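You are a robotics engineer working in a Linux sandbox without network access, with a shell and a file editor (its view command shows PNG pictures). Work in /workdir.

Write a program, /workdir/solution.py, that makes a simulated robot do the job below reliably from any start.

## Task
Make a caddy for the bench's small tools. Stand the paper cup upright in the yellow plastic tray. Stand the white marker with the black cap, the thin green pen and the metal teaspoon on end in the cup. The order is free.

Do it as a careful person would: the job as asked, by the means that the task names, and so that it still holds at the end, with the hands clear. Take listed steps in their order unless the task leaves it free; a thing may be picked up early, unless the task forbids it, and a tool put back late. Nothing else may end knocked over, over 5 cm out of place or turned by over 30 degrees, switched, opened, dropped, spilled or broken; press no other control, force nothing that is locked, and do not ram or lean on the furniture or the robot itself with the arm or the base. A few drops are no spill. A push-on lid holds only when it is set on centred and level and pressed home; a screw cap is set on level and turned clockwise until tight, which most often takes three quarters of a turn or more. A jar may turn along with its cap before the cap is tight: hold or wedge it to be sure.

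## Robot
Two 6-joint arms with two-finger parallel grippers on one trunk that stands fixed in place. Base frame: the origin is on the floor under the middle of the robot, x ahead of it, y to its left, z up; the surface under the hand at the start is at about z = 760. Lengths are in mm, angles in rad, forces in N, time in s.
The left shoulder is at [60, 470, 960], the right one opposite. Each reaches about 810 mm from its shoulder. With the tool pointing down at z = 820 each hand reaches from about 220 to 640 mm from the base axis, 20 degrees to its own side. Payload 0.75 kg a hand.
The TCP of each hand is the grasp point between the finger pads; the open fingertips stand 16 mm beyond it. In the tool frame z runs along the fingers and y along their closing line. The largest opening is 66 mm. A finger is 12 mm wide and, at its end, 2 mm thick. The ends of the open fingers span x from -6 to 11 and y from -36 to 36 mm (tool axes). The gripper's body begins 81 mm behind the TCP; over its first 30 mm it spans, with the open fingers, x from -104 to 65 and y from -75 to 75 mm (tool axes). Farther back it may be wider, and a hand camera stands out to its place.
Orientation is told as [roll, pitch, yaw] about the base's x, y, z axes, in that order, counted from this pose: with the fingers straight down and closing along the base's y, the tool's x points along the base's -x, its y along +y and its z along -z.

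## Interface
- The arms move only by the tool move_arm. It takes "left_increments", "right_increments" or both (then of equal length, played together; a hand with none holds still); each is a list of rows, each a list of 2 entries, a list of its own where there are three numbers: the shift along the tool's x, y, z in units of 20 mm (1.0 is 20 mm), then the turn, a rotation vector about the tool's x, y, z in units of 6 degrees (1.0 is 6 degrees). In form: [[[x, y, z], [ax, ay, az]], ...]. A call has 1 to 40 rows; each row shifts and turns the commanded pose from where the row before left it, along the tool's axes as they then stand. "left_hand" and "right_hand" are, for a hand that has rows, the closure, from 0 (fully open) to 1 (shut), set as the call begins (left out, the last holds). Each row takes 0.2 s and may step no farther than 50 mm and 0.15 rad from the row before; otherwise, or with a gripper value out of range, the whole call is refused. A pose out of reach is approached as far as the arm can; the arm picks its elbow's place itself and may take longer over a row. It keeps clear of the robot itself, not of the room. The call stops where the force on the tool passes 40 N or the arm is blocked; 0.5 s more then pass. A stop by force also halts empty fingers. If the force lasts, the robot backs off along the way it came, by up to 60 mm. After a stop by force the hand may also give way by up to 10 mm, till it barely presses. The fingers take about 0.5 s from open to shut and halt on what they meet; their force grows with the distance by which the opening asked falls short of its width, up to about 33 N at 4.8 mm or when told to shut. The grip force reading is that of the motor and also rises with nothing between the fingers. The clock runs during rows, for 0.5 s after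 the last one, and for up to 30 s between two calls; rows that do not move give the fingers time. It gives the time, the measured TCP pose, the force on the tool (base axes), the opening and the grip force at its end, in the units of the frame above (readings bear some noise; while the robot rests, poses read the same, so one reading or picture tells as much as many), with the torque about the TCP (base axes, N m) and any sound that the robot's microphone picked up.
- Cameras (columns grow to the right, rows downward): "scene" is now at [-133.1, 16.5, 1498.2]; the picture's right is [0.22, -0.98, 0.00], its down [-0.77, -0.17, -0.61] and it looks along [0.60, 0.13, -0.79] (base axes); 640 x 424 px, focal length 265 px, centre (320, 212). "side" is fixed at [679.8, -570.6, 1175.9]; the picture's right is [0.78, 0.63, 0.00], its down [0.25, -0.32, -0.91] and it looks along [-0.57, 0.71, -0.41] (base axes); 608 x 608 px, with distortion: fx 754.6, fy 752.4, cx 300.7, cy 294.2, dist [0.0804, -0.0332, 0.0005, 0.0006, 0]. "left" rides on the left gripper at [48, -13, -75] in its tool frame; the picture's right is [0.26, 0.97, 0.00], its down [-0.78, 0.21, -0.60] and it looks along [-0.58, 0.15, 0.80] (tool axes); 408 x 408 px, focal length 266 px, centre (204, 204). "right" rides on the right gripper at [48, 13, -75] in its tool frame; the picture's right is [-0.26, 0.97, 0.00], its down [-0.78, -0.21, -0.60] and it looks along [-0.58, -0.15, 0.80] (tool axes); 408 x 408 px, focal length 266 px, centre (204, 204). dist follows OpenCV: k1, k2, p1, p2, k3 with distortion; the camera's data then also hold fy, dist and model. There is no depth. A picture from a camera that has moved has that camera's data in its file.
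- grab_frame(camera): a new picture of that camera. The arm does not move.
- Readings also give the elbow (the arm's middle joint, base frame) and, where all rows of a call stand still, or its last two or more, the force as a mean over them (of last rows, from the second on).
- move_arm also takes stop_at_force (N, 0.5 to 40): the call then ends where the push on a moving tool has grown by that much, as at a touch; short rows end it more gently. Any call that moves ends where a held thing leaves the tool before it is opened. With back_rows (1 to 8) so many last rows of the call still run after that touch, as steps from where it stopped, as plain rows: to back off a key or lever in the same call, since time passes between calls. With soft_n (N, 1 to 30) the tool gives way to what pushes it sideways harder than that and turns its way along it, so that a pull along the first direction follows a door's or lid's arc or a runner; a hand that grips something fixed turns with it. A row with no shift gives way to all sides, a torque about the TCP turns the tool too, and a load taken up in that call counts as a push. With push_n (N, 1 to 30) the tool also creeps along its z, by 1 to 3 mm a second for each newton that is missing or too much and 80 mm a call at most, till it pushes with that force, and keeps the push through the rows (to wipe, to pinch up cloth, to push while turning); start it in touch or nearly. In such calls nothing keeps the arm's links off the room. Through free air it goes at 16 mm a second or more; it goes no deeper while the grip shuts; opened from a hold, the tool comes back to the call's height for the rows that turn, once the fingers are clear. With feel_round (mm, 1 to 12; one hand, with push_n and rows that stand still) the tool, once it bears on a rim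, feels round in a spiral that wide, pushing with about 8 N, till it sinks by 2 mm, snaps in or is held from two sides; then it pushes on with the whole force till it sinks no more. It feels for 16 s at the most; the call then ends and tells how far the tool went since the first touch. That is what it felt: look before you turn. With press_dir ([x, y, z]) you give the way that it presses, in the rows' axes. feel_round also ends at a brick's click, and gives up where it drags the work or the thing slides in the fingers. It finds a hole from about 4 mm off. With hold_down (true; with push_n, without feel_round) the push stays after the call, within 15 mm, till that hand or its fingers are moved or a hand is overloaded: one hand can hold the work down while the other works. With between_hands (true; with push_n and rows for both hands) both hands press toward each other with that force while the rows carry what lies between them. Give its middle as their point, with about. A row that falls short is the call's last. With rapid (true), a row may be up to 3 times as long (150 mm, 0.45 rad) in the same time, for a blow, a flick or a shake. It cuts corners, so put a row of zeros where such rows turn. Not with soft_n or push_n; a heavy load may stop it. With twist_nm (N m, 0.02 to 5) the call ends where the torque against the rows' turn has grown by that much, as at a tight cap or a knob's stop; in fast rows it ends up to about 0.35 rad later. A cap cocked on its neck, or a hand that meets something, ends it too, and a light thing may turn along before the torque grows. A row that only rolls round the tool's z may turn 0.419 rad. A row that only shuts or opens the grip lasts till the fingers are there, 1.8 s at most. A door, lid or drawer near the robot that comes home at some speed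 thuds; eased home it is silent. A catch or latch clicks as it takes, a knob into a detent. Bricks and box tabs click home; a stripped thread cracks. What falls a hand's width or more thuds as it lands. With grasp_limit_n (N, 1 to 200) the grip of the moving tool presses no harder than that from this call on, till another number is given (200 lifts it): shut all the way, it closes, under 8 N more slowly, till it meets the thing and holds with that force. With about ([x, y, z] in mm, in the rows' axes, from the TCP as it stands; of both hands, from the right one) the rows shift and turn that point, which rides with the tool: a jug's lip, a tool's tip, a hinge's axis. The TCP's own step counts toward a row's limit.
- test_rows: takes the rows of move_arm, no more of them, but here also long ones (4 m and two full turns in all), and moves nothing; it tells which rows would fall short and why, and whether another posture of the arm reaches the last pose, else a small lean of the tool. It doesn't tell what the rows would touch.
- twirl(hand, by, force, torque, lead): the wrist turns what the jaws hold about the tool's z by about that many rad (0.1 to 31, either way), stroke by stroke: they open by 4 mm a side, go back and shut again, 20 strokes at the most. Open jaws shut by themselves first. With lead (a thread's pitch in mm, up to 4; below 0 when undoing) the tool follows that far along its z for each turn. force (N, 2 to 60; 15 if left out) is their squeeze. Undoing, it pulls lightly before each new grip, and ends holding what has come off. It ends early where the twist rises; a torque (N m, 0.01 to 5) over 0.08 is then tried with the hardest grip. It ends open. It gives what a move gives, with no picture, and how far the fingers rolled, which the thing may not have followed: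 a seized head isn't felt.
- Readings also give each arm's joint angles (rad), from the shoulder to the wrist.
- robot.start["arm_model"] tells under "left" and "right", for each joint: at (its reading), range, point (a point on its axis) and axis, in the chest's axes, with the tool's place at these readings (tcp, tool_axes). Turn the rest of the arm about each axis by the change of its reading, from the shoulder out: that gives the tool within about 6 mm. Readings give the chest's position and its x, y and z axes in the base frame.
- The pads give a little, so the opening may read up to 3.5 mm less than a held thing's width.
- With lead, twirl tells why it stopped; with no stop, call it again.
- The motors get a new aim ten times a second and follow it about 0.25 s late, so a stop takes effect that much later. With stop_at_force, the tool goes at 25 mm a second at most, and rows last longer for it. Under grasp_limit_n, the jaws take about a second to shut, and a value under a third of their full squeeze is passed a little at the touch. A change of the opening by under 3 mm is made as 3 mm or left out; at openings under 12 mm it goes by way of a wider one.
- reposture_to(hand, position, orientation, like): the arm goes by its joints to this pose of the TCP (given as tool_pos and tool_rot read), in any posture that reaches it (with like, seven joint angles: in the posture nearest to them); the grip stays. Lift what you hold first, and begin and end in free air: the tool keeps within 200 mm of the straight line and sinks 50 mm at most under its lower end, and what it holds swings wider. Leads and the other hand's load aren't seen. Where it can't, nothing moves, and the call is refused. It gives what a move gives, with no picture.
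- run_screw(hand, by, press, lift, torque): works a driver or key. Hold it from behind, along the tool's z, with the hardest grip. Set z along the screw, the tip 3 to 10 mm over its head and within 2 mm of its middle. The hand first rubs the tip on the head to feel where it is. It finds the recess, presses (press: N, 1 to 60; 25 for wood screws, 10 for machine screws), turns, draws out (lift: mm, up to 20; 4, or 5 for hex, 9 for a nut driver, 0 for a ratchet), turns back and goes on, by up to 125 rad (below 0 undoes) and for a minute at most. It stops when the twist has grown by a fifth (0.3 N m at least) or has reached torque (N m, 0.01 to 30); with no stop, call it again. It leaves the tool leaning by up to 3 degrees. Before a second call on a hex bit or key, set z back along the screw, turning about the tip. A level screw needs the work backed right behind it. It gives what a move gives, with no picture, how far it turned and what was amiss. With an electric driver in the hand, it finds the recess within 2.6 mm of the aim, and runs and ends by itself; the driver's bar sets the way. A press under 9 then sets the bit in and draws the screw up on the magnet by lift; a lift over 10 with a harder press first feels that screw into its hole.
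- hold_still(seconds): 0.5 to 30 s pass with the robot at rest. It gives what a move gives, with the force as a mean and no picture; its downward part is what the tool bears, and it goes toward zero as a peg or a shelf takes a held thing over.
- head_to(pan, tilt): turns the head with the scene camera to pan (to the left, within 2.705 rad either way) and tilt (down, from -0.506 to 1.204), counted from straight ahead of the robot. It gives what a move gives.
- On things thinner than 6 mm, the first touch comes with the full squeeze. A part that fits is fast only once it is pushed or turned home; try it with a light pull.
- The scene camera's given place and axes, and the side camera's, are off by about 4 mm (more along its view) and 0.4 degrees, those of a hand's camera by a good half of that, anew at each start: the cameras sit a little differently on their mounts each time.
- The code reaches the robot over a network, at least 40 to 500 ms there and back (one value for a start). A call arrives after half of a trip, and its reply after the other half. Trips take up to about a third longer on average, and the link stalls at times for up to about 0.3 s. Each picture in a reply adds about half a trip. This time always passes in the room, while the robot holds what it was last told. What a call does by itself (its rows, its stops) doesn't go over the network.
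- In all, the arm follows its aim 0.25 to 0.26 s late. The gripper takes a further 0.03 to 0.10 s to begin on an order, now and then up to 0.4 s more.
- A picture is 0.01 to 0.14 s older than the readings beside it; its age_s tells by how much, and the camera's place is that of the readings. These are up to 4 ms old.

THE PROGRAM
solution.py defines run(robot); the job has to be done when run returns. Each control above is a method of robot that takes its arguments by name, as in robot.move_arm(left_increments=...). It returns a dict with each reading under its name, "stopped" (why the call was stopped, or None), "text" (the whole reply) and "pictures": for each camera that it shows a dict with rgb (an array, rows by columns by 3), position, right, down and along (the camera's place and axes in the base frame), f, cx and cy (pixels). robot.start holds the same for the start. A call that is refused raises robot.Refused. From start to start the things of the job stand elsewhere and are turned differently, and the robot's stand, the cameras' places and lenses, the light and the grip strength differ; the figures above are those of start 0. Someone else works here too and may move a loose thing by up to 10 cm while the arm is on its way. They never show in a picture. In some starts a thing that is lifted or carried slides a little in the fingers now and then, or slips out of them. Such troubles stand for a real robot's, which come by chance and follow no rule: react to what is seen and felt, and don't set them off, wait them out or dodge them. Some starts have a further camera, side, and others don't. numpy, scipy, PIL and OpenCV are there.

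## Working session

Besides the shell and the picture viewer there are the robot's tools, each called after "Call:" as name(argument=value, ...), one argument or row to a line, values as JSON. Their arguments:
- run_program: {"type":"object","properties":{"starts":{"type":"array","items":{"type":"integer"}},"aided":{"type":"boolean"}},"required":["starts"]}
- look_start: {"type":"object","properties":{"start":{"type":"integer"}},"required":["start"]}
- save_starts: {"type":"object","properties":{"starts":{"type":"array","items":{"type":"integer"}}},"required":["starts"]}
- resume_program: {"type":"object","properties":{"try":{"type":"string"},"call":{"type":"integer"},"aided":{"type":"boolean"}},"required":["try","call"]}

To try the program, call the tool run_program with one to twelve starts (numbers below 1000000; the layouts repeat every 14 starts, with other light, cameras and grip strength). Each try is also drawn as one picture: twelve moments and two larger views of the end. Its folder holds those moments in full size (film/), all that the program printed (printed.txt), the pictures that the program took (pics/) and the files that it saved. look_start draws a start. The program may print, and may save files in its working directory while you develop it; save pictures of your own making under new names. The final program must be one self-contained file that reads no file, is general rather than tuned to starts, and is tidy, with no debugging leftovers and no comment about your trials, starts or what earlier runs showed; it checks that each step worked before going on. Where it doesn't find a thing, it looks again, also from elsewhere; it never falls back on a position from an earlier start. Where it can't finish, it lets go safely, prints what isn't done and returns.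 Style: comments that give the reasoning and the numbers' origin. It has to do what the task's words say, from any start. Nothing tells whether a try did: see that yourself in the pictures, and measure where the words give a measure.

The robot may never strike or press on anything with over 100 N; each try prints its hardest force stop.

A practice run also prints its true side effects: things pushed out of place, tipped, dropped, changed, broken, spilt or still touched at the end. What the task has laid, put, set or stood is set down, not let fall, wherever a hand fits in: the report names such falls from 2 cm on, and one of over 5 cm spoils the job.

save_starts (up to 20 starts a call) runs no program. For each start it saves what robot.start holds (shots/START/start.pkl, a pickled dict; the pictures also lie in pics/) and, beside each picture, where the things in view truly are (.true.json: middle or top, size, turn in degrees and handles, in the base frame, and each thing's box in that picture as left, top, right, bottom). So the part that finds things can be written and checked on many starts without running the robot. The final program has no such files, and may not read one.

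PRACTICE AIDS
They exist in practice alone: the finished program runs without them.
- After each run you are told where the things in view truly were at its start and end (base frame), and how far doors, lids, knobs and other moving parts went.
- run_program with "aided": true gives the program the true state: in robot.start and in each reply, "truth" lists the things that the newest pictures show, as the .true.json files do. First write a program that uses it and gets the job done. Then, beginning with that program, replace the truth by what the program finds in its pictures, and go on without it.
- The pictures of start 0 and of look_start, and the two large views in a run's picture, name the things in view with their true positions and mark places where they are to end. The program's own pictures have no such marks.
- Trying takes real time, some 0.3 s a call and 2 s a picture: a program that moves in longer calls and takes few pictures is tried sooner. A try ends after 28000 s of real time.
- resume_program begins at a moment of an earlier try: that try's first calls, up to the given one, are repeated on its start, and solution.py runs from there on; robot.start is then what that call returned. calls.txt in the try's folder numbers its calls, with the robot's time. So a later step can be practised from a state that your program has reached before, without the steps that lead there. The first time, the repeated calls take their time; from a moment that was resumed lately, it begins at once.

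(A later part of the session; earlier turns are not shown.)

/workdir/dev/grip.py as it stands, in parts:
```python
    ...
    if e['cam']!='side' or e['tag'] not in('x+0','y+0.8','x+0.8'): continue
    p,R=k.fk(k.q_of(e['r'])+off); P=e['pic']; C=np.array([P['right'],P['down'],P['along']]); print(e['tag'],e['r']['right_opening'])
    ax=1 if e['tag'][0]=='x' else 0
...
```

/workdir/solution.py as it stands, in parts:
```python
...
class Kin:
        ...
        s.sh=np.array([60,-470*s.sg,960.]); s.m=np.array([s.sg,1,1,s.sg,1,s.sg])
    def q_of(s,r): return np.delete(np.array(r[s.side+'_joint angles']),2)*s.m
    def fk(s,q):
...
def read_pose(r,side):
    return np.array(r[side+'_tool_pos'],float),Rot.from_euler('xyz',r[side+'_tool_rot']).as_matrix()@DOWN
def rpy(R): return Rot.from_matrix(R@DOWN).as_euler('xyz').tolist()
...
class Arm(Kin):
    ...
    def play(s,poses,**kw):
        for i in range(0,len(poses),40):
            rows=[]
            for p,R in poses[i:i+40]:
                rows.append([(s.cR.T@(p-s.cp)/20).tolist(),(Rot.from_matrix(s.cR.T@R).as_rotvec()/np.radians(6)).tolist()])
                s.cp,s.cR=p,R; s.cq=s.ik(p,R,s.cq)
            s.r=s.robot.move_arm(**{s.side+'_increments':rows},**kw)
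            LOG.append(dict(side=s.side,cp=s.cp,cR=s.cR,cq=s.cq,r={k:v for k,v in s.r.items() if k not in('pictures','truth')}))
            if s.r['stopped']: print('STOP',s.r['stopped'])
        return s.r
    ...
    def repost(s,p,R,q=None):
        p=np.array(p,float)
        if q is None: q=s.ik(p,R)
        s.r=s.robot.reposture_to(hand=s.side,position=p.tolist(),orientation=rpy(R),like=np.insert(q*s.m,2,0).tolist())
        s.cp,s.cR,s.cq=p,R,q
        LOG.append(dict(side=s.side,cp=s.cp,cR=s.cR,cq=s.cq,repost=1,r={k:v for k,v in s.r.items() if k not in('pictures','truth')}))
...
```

View /workdir/v/a.png

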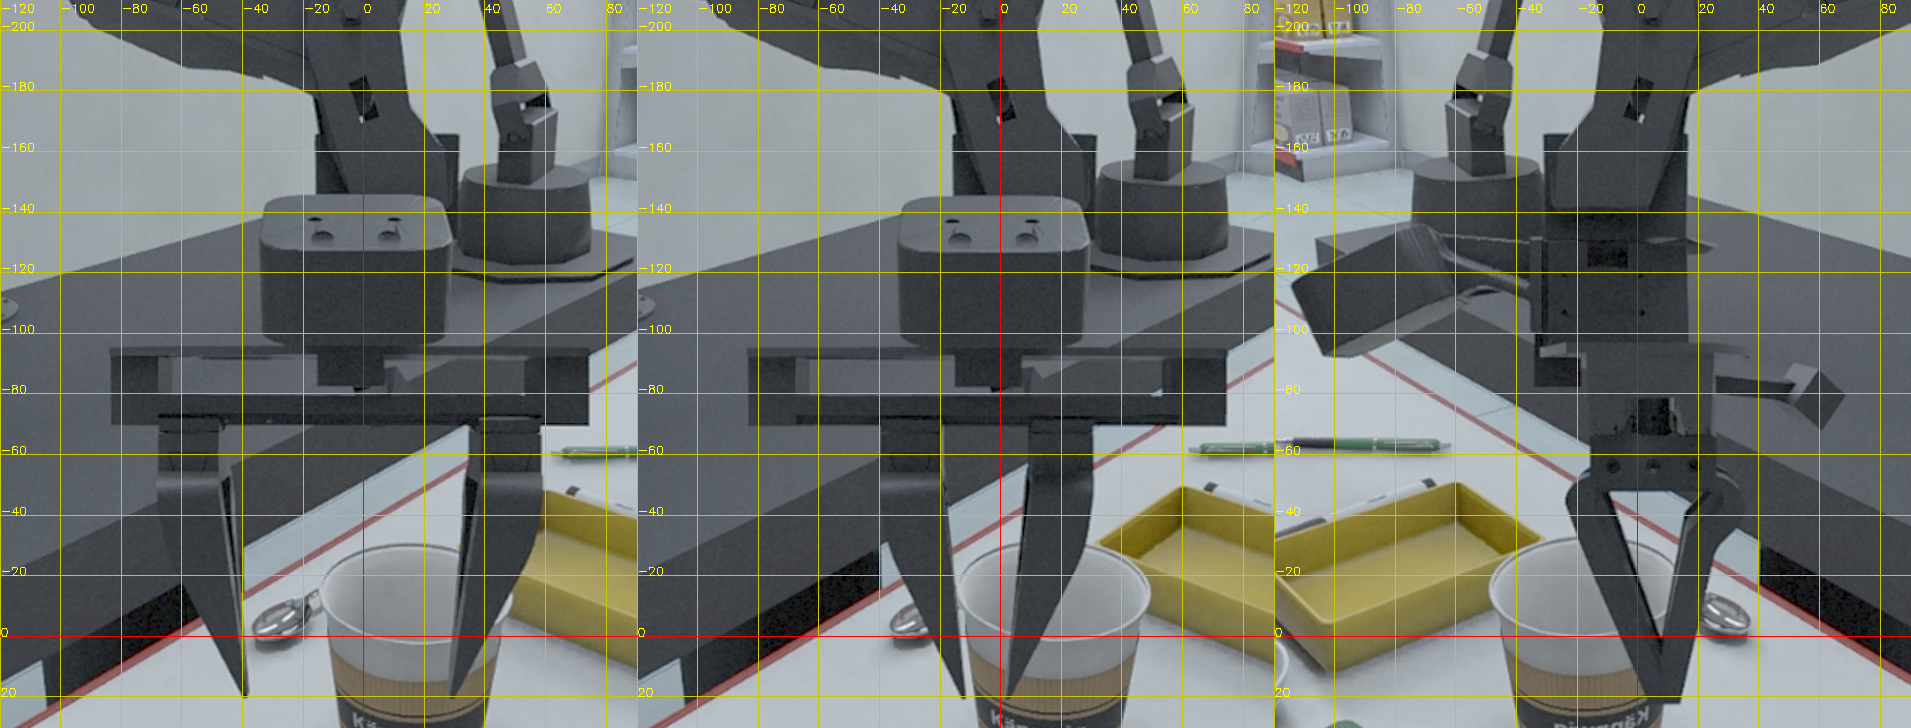

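```bash
cd /workdir; mkdir -p src; cat > src/10_base.py <<'EOF'
import itertools

import cv2
import numpy as np
from scipy import ndimage, optimize, sparse
from scipy.sparse.linalg import spsolve
from scipy.spatial.transform import Rotation

UP = np.array([0.0, 0.0, 1.0])
DOWNWARD = np.diag([-1.0, 1.0, -1.0])  # the tool's axes at zero roll, pitch and yaw
FULL_OPENING = 66.0


class Trouble(Exception):
    """A step did not work; the text says what was seen or felt."""


def turn(axis, angle):
    """Rotation matrices about the x (0), y (1) or z (2) axis; angle may be an array."""
    angle = np.asarray(angle, float)
    i, j = (axis + 1) % 3, (axis + 2) % 3
    m = np.zeros(angle.shape + (3, 3))
    m[..., axis, axis] = 1
    m[..., i, i] = m[..., j, j] = np.cos(angle)
    m[..., j, i] = np.sin(angle)
    m[..., i, j] = -np.sin(angle)
    return m


def spin(vector):
    """The rotation matrix of a rotation vector."""
    return Rotation.from_rotvec(vector).as_matrix()


def spin_vector(matrix):
    return Rotation.from_matrix(matrix).as_rotvec()


def norm(v):
    return np.linalg.norm(v, axis=-1)


def unit(v):
    return v / np.maximum(norm(v), 1e-9)[..., None]


def heading(angle):
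    """Level unit vectors at these angles from the base's x axis."""
    return np.stack([np.cos(angle), np.sin(angle), np.zeros_like(angle, float)], -1)


def bearing(v):
    return np.arctan2(v[..., 1], v[..., 0])


def apply(rot, v):
    return np.einsum("...ij,...j->...i", rot, v)


def inverse(rot):
    return np.swapaxes(rot, -1, -2)


def at_height(point, z):
    return np.array([point[0], point[1], z], float)


def grid(*axes):
    """Every combination of the values, as one flat array per axis."""
    return [a.ravel() for a in np.meshgrid(*axes, indexing="ij")]
EOF
cat > src/20_arm.py <<'EOF'


# ---------------------------------------------------------------------------- the arms

class Arm:
    """One arm: its kinematics, its calibration and its motion.

    Joint vectors are waist, shoulder, elbow, forearm roll, wrist pitch and wrist roll, with
    the right arm's signs. They are true angles: the motors' readings plus the offsets that
    calibrate() finds.
    """

    def __init__(self, robot, side):
        self.robot, self.side = robot, side
        model = robot.start["arm_model"][side]
        point = np.array(model["point"])
        self.outward = 1.0 if side == "left" else -1.0
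        self.signs = np.array([-self.outward, 1, 1, -self.outward, 1, -self.outward])
        self.shoulder = np.array(robot.start["chest position"]) + point[1]
        upper = point[3] - point[1]
        self.upper_arm, self.forearm = norm(upper), norm(point[5] - point[3])
        self.hand = norm(np.array(model["tcp"]) - point[5])
        # The elbow sits ahead of the upper arm's own axis by this angle.
        self.crook = np.arcsin(norm(upper[:2]) / self.upper_arm) - model["at"][1]
        self.limits = np.sort(np.delete(model["range"], 2, 0) * self.signs[:, None], 1)
        self.offsets = np.zeros(6)
        self.reading = robot.start
        self.aim = self.read_joints()  # where the motors were last told to go
        self.sense = np.ones(6)  # the way each joint last turned
        self.trim = np.zeros((2, 6))  # learnt lag, for turning down and for turning up
        pos, rot = self.forward(self.aim)
        place, axes = picture_pose(robot.start["pictures"][side])
        self.given_mount = rot.T @ (place - pos), rot.T @ axes
        self.mount = self.given_mount

    # -- kinematics

    def joint_places(self, q):
        """The elbow and the wrist."""
        def link(angle, length):
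            return length * (heading(q[..., 0]) * np.sin(angle)[..., None]
                             + UP * np.cos(angle)[..., None])
        elbow = self.shoulder + link(q[..., 1] + self.crook, self.upper_arm)
        return elbow, elbow + link(q[..., 1] + q[..., 2], self.forearm)

    def forward(self, q):
        rot = (turn(2, q[..., 0]) @ turn(1, q[..., 1] + q[..., 2]) @ turn(2, q[..., 3])
               @ turn(1, q[..., 4]) @ turn(2, q[..., 5]))
        return self.joint_places(q)[1] + self.hand * rot[..., 2], rot

    def solve(self, pos, rot):
        """Joints for tool poses, elbow up and wrist bent forward; NaN where out of reach."""
        wrist = pos - self.hand * rot[..., 2] - self.shoulder
        a, b = self.upper_arm, self.forearm
        cos = (norm(wrist) ** 2 - a * a - b * b) / (2 * a * b)
        bend = np.arccos(np.where(abs(cos) < 1, cos, np.nan))
        lean = (np.arctan2(norm(wrist[..., :2]), wrist[..., 2])
                - np.arctan2(b * np.sin(bend), a + b * cos))
        m = inverse(turn(2, bearing(wrist)) @ turn(1, lean + bend)) @ rot
        return np.stack([bearing(wrist), lean - self.crook, bend + self.crook,
                         np.arctan2(m[..., 1, 2], m[..., 0, 2]),
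                         np.arccos(np.clip(m[..., 2, 2], -1, 1)),
                         np.arctan2(m[..., 2, 1], -m[..., 2, 0])], -1)

    def leeway(self, q):
        """How far (rad) postures are from a joint's end, a straight elbow or a straight wrist.

        Near the last two, small moves of the tool need large ones of the joints. The forearm
        is kept from rolling past 110 degrees, so that the wrist never has to flip.
        """
        room = np.minimum(q - self.limits[:, 0], self.limits[:, 1] - q).min(-1)
        room = np.minimum.reduce([room, q[..., 2] - self.crook - 0.12, q[..., 4] - 0.2,
                                  1.92 - abs(q[..., 3]), 2.7 - q[..., 2]])
        return np.nan_to_num(room, nan=-1.0)

    # -- readings

    def read_joints(self):
        rot = Rotation.from_euler("xyz", self.reading[self.side + "_tool_rot"]).as_matrix()
        q = self.solve(np.array(self.reading[self.side + "_tool_pos"]), rot @ DOWNWARD)
        coarse = np.delete(self.reading[self.side + "_joint angles"], 2) * self.signs
        return q if np.all(abs(q - coarse) < 0.02) else coarse

    @property
    def joints(self):
        return self.read_joints() + self.offsets

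    @property
    def pose(self):
        return self.forward(self.joints)

    @property
    def opening(self):
        return self.reading[self.side + "_opening"]

    def camera_pose(self, q, mount=None):
        pos, rot = self.forward(q)
        place, axes = mount or self.mount
        return pos + apply(rot, place), rot @ axes

    # -- motion

    def lag(self, q, sense):
        """Where the joints come to rest, less their aim (rad), when turning this way.

        Friction holds each joint back, and the shoulder and the elbow also sag, the more the
        farther the arm leans out. The figures are measured ones; trim follows the rest.
        """
        lean = np.sin(q[1] + self.crook)
        turning_up = np.array([-3, 8 * lean, -4, -4, -5, -4]) / 1000 + self.trim[1]
        turning_down = np.array([3, 29 + 24 * lean, 18, 4, 5, 5]) / 1000 + self.trim[0]
        return np.where(sense > 0, turning_up, turning_down)

    def play(self, aims, **options):
        """Send motor aims as rows: at most 40 a call, each under 50 mm and 0.15 rad."""
        steps = []
        for aim in aims:
            start = steps[-1] if steps else self.aim
            (p0, r0), (p1, r1) = self.forward(start), self.forward(aim)
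            n = int(max(norm(p1 - p0) / 44, norm(spin_vector(r0.T @ r1)) / 0.13)) + 1
            steps += list(np.linspace(start, aim, n + 1)[1:])
        for first in range(0, len(steps), 40):
            pos, rot = self.forward(np.array([self.aim] + steps[first:first + 40]))
            shifts = apply(inverse(rot[:-1]), np.diff(pos, axis=0)) / 20
            turns = spin_vector(inverse(rot[:-1]) @ rot[1:]) / np.radians(6)
            options[self.side + "_increments"] = np.stack([shifts, turns], 1).tolist()
            self.reading = self.robot.move_arm(**options)
            self.aim = steps[first:first + 40][-1]
            if self.reading["stopped"]:
                self.aim = self.read_joints()
                raise Trouble(f"the {self.side} arm stopped: {self.reading['stopped']}")

    def follow(self, path, learn=True):
        """Go through these postures, a row for each, aiming off by the lag."""
        aims, anchor = [], self.joints
        moved = np.zeros(6, bool)
        for q in path:
            # A joint that is within 2 mrad (about one count of its encoder) is left alone.
            turning = abs(q - anchor) > 0.002
            self.sense = np.where(turning, np.sign(q - anchor), self.sense)
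            anchor = np.where(turning, q, anchor)
            moved |= turning
            aims.append(np.where(moved, q - self.offsets - self.lag(q, self.sense), self.aim))
        self.play(aims + aims[-1:])
        if learn:
            missed = np.clip(self.joints - path[-1], -0.01, 0.01) * moved
            self.trim[(self.sense > 0).astype(int), np.arange(6)] += 0.7 * missed
            self.trim = np.clip(self.trim, -0.02, 0.02)

    def settle(self, q, point=(0.0, 0.0, 0.0), within=1.5):
        """Correct until a point that rides with the tool is within so many mm of its goal."""
        pos, rot = self.forward(q)
        for _ in range(4):
            now, now_rot = self.pose
            if max(norm(now - pos), norm(now - pos + (now_rot - rot) @ point)) < within:
                return
            self.follow([q])

    def line(self, pos, rot, step=12.0, start=None):
        """Postures along the straight line to a pose, step mm (or step/200 rad) apart."""
        p0, r0 = start or self.pose
        swing = spin_vector(r0.T @ rot)
        n = int(max(norm(pos - p0), 200 * norm(swing)) / step) + 1
        share = np.linspace(0, 1, n + 1)[1:, None]
        return self.solve(p0 + share * (pos - p0), r0 @ spin(share * swing))

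    def slide(self, pos, rot=None, step=12.0, learn=True):
        """Move the tool along a straight line."""
        path = self.line(pos, self.pose[1] if rot is None else rot, step)
        if self.leeway(path).min() < -0.1:
            raise Trouble(f"the {self.side} arm cannot reach {np.round(pos)}")
        self.follow(path, learn)

    def sweep(self, start, goal, step=35.0):
        """Postures along the straight line in joint space, about step mm of travel apart."""
        pos, rot = self.forward(np.linspace(start, goal, 9))
        swing = norm(spin_vector(inverse(rot[:-1]) @ rot[1:])).sum()
        n = int(max(norm(np.diff(pos, axis=0)).sum(), 300 * swing) / step) + 1
        return np.linspace(start, goal, n + 1)[1:]

    def resync(self):
        """Make the robot's commanded pose equal to aim; rows only tell changes of it."""
        self.aim = self.read_joints() - (self.lag(self.joints, 1) + self.lag(self.joints, -1)) / 2
        pos, rot = self.forward(self.aim)
        self.reading = self.robot.reposture_to(
            hand=self.side, position=pos.tolist(),
            orientation=Rotation.from_matrix(rot @ DOWNWARD).as_euler("xyz").tolist(),
            like=np.insert(self.aim * self.signs, 2, 0).tolist())

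    def grip(self, opening, force=None):
        """Set the fingers (mm), with rows that stand still to give them time."""
        options = {self.side + "_hand": float(np.clip(1 - opening / FULL_OPENING, 0, 1))}
        if force:
            options["grasp_limit_n"] = force
        self.play([self.aim] * (7 if force else 3), **options)

    def posture(self, swing, radius, z, rot):
        """The posture with the TCP at a bearing and a distance from the shoulder."""
        return self.solve(at_height(self.shoulder + radius * heading(swing), z), rot)

    @property
    def parked(self):
        """Drawn in and turned 60 degrees outward: clear of the bench and the head's view."""
        swing = self.outward * np.radians(60)
        return self.posture(swing, 250, self.shoulder[2] + 70, turn(2, swing / 2) @ DOWNWARD)


def picture_pose(picture):
    axes = np.array([picture["right"], picture["down"], picture["along"]], float).T
    return np.array(picture["position"], float), Rotation.from_matrix(axes).as_matrix()
EOF
cat > dev/exp3.py <<'EOF'
import pickle
LOG=[]
def run(robot):
    D=np.radians
    A={k:Arm(robot,k) for k in('left','right')}
    truth=robot.start['truth']
    if isinstance(truth,dict): truth=truth['things']
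    C=np.array([t for t in truth if t['name']=='tester tray'][0]['top'])
    def snap(a,cam,tag):
        g=robot.grab_frame(camera=cam)
        LOG.append(dict(side=cam,tag=tag,pic=g['pictures'][cam],r={k:v for k,v in a.reading.items() if k not in('pictures','truth')},truth=g.get('truth')))
    def go(a,q,tag=''):
        a.follow(a.sweep(a.joints,q)); e=a.pose[0]-a.forward(q)[0]; n=a.reading['t']
        if tag:
            a.settle(q); print(a.side,tag,np.round(e,1),np.round(a.pose[0]-a.forward(q)[0],1),round(a.reading['t']-n,1),np.round((a.joints-q)*1000))
    try:
        for a in A.values():
            a.resync(); p,R=a.pose
            q=a.posture(a.joints[0],330,1040,R)
            a.follow(np.vstack([a.sweep(a.joints,q),a.sweep(q,a.parked)]))
        snap(a,'scene','park')
        for a in A.values():
            if norm(C-a.shoulder)>900: continue
            a0=bearing(C-a.shoulder); y0=bearing(C)*0.6+a0*0.15
            for i,(daz,r,z,yaw,pit,roll) in enumerate([(25,350,1030,0,0,0),(25,500,1000,0,0,0),(20,430,1000,0,0,25),(12,460,1020,0,-20,0),(10,460,960,45,0,0),(0,500,1000,0,0,0),(0,450,1000,0,0,-25),(10,460,1020,-45,0,0),(5,400,980,0,30,0),(0,380,1030,0,0,0)]):
                az=a0+a.outward*D(daz)
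                R=turn(2,az)@turn(1,-D(pit))@turn(0,D(roll)*a.outward)@turn(2,y0-az+D(yaw)*a.outward)@DOWNWARD
                q=a.posture(az,r,z,R)
                if a.leeway(q)<0: print('skip',i); continue
                go(a,q,str(i)); snap(a,a.side,str(i))
            print(np.round(a.trim*1000))
            go(a,a.parked)
    finally:
        pickle.dump(dict(start=robot.start,log=LOG),open('log.pkl','wb'))
EOF
cat src/10_base.py src/20_arm.py dev/exp3.py > solution.py; python3 -c "
import pickle,numpy as np
from solution import *
class R: pass
for s in range(20):
    r=R(); r.start=pickle.load(open(f'shots/{s}/start.pkl','rb'))
    for k in('left','right'):
        a=Arm(r,k)
        if s%5==0: print(a.crook,a.upper_arm,a.forearm,a.hand,a.shoulder,a.mount[0],a.parked.round(2))
"
```

```text
0.19598557338995892 305.89228496318765 299.9336760018788 199.8193434079894 [ 59.9 469.7 960. ] [ 47.6609943  -12.53158012 -76.30327072] [ 1.05 -0.35  2.03  0.    1.46  0.52]
0.19581610140739875 305.8816928160297 300.0289319382382 199.71514714713052 [  59.9 -470.3  960. ] [ 47.54331441  12.77997159 -74.10826931] [-1.05 -0.35  2.03  0.    1.46 -0.52]
0.19598714994280186 305.8375058752605 300.0274820745593 199.7084625147367 [ 60.1 470.  959.8] [ 47.38680312 -13.26394269 -76.56349466] [ 1.05 -0.35  2.03  0.    1.46  0.52]
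0.19578269243279978 305.8614228699003 300.00608327165634 199.7245352979949 [  60.1 -470.   959.8] [ 47.71963935  12.46176198 -74.24951521] [-1.05 -0.35  2.03  0.    1.46 -0.52]
0.19597339041718978 305.808207868919 300.00134999696246 199.71234313381834 [ 59.9 470.  959.8] [ 47.48440965 -11.91374016 -76.67068303] [ 1.05 -0.35  2.03  0.    1.46  0.52]
0.19595112909037438 305.8645778772037 299.9934832625536 199.72743927663018 [  59.9 -470.   959.8] [ 47.5907483   12.61055851 -74.07991961] [-1.05 -0.35  2.03  0.    1.46 -0.52]
0.19590281831375378 305.8715253174117 300.0336814426007 199.7120677375306 [ 60.1 469.9 960.2] [ 47.86808573 -13.40884014 -77.14032263] [ 1.05 -0.35  2.03  0.    1.46  0.52]
0.1958571823852906 305.87863606339033 299.92760793231423 199.72548660599128 [  60.1 -470.1  960.2] [ 47.83638616  12.86302995 -73.75976288] [-1.05 -0.35  2.03  0.    1.46 -0.52]
```

Call:
run_program(
  starts=[0,10],
  aided=true,
)

```text
start 0: the program ran to its end; ended at 97 s after 69 calls; force stops 0; side effects: none; picture: runs/006_start0/film.png
truly, at the start (base frame, mm): paper cup middle [390.0, -163.0, 816.0], turned 26.0 degrees; tester tray top [380.0, 50.0, 764.0], turned -90.0 degrees; marker pen middle [370.0, 143.0, 769.0], turned -4.0 degrees; paper cup top [390.0, -163.0, 765.0], turned 26.0 degrees; pen middle [305.0, 258.0, 765.0], turned 42.0 degrees; teaspoon middle [251.0, -58.0, 767.0], turned -89.0 degrees; tray for opened packs middle [380.0, 50.0, 777.0], turned -90.0 degrees; tasting dish middle [520.0, 100.0, 775.0], turned -90.0 degrees; tasting dish middle [520.0, 0.0, 775.0], turned -90.0 degrees; stock card middle [520.0, 290.0, 760.0], turned -87.0 degrees; sponge middle [520.0, -120.0, 776.0]; ink pad middle [650.0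, 220.0, 768.0], turned -90.0 degrees
truly, at the end (base frame, mm): paper cup middle [390.0, -163.0, 816.0], turned 26.0 degrees; tester tray top [380.0, 50.0, 764.0], turned -90.0 degrees; marker pen middle [370.0, 143.0, 769.0], turned -4.0 degrees; paper cup top [390.0, -163.0, 765.0], turned 26.0 degrees; pen middle [305.0, 258.0, 765.0], turned 42.0 degrees; teaspoon middle [251.0, -58.0, 767.0], turned -89.0 degrees; mint dip lid middle [537.0, 842.0, 858.0], turned -58.0 degrees
truly, parts that move: clear key slides from 0 (shut) to 3 (open) mm: -0 at the start, -0 to -0 on the way, -0 at the end; check scale tare button slides from 0 (shut) to 2 (open) mm: -0 at the start, -0 to -0 on the way, -0 at the end; print key slides from 0 (shut) to 3 (open) mm: -0 at the start, -0 to -0 on the way, -0 at the end; relish carton front flap turns from 0 (shut) to 150 (open) degrees: -0 at the start, -0 to -0 on the way, -0 at the end; spray bottle trigger turns from 0 (shut) to 20 (open) degrees: -0 at the start, -0 to -0 on the way, -0 at the end; relish carton left flap turns from 0 (shut) to 150 (open) degrees: -0 at the start, -0 to -0 on the way, -0 at the end
left 0 [-1.6 -1.5  0.9] [-0.2 -0.5 -0.9] 3.2 [ 1.  1.  2. -4. -2. -0.]
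left 1 [-0.4  2.7 -0.9] [ 0.2  0.8 -0.5] 2.4 [  0.   7. -10.   3.  12.   2.]
left 2 [-2.1  0.4 -1.2] [-0.7 -0.4  0.2] 1.3 [-2.  1. -2.  0.  5. -0.]
left 3 [0.7 0.3 0.6] [0.7 0.3 0.6] 0.0 [-1. -4.  4.  6. -6.  9.]
left 4 [-0.1 -0.6 -2.9] [-0.4 -0.5 -0.3] 1.1 [-0.  2. -2. -3.  2.  3.]
left 5 [ 1.1 -0.3 -1.1] [0.1 0.6 0.3] 3.4 [ 0.  0. -1.  2.  3.  2.]
left 6 [-0.3  0.   0.9] [-0.3  0.   0.9] 0.0 [-3. -3. -1.  6. -0. -5.]
left 7 [-1.3 -0.1  2.3] [-0.7 -0.9 -0.3] 1.1 [-3.  0.  0.  0. -1. -1.]
left 8 [0.6 0.5 0. ] [0.6 0.5 0. ] 0.0 [ 3.  1. -3. -3.  4.  3.]
left 9 [ 0.3  0.  -0.6] [ 0.3  0.  -0.6] 0.0 [-0. -0.  2.  2. -3. -3.]
[[ 0.  0.  1.  3. -4.  3.]
 [-1. -2.  4.  4. -1. -3.]]
right 0 [-1.8  1.7  2.1] [-0.5 -0.5 -1.1] 1.1 [-0.  2.  2. -0.  2. -1.]
right 1 [ 2.2 -3.1  0.2] [1.2 0.5 0. ] 4.3 [-0.  3. -5. -1. -1. -1.]
right 2 [-0.1  0.8  1.8] [-0.7  0.5  0.6] 1.1 [ 2. -2.  1. -1. -1.  7.]
right 3 [ 1.9 -1.7  1.2] [ 0.8 -0.6 -0.5] 3.2 [-0.  4. -5. -5.  5.  1.]
right 4 [-1.   0.4  0. ] [-1.   0.4  0. ] 0.0 [ 1. -1.  1.  4.  0.  1.]
right 5 [ 0.8 -1.7 -1.4] [ 0.2 -0.4 -1.3] 1.0 [ 0.  1.  2. -3. -1. -0.]
right 6 [1.3 0.1 0.4] [1.3 0.1 0.4] 0.0 [ 1.  3. -8. -6.  4.  6.]
right 7 [ 0.9 -1.  -2.3] [-0.3 -0.2  0.9] 1.1 [-1.  1. -4.  3.  6. -0.]
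right 8 [-0.9 -0.5  0. ] [-0.9 -0.5  0. ] 0.0 [ 1. -3.  2. -1.  1.  3.]
right 9 [-0.9  0.7 -0.2] [-0.9  0.7 -0.2] 0.0 [ 3. -1.  2. -0. -4.  2.]
[[ 0. -2. -6. -4.  2. -4.]
 [ 2. -1.  4. -1.  4.  3.]]

start 10: the program ran to its end; ended at 40 s after 28 calls; force stops 0; side effects: none; picture: runs/006_start10/film.png
truly, at the start (base frame, mm): paper cup middle [665.0, 493.0, 816.0], turned -125.0 degrees; tester tray top [587.0, 587.0, 764.0], turned -45.0 degrees; marker pen middle [529.0, 759.0, 769.0], turned -135.0 degrees; paper cup top [665.0, 493.0, 765.0], turned -125.0 degrees; pen middle [460.0, 627.0, 765.0], turned 85.0 degrees; teaspoon middle [675.0, 295.0, 767.0], turned -42.0 degrees; stock card middle [516.0, 856.0, 760.0], turned -42.0 degrees
truly, at the end (base frame, mm): paper cup middle [665.0, 493.0, 816.0], turned -125.0 degrees; tester tray top [587.0, 587.0, 764.0], turned -45.0 degrees; marker pen middle [529.0, 759.0, 769.0], turned -135.0 degrees; paper cup top [665.0, 493.0, 765.0], turned -125.0 degrees; pen middle [460.0, 627.0, 765.0], turned 85.0 degrees; teaspoon middle [675.0, 295.0, 767.0], turned -42.0 degrees
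truly, parts that move: clear key slides from 0 (shut) to 3 (open) mm: -0 at the start, -0 to -0 on the way, -0 at the end; check scale tare button slides from 0 (shut) to 2 (open) mm: -0 at the start, -0 to -0 on the way, -0 at the end; print key slides from 0 (shut) to 3 (open) mm: -0 at the start, -0 to -0 on the way, -0 at the end; power switch slides from 0 (shut) to 10 (open) mm: 10 at the start, 10 to 10 on the way, 10 at the end
left 0 [0.3 0.9 0.5] [0.3 0.9 0.5] 0.0 [ 3. -3.  2. -3. -8. -0.]
left 1 [-0.6  0.8 -0.2] [-0.6  0.8 -0.2] 0.0 [ 0. -2.  5.  5. -5. -4.]
left 2 [-0.1 -0.2 -2.4] [-0.3  0.5  0.2] 2.2 [ 1. -1.  1. -0. -1.  1.]
left 3 [ 0.1 -0.2 -0.6] [ 0.1 -0.2 -0.6] 0.0 [-0.  1.  1. -0. -1. -4.]
left 4 [ 0.1  0.1 -0.5] [ 0.1  0.1 -0.5] 0.0 [ 2.  4. -4. -6.  5.  7.]
left 5 [ 0.1  0.7 -1.1] [ 0.1  0.7 -1.1] 0.0 [-1.  5. -5.  7.  5. -1.]
left 6 [-1.   0.4 -0.8] [-1.   0.4 -0.8] 0.0 [ 1. -2.  6.  2. -3.  3.]
left 7 [ 0.2 -0.2  1.1] [ 0.2 -0.2  1.1] 0.0 [-0. -3.  1. -1. -2.  2.]
left 8 [-0.6  1.1 -0.3] [-0.6  1.1 -0.3] 0.0 [ 4.  3. -5. -4. 11.  5.]
left 9 [-0.4 -0.   1.2] [-0.4 -0.   1.2] 0.0 [-2. -3. -0.  4.  1. -7.]
[[ 1. -1. -2.  2.  3. -1.]
 [ 0. -2.  4.  4.  2.  4.]]
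```

```bash
cd /workdir; sed -i 's/; print(a.side,tag.*$//; /print(np.round(a.trim/d' dev/exp3.py; cat src/10_base.py src/20_arm.py dev/exp3.py > solution.py
```

```text
(no output)
```

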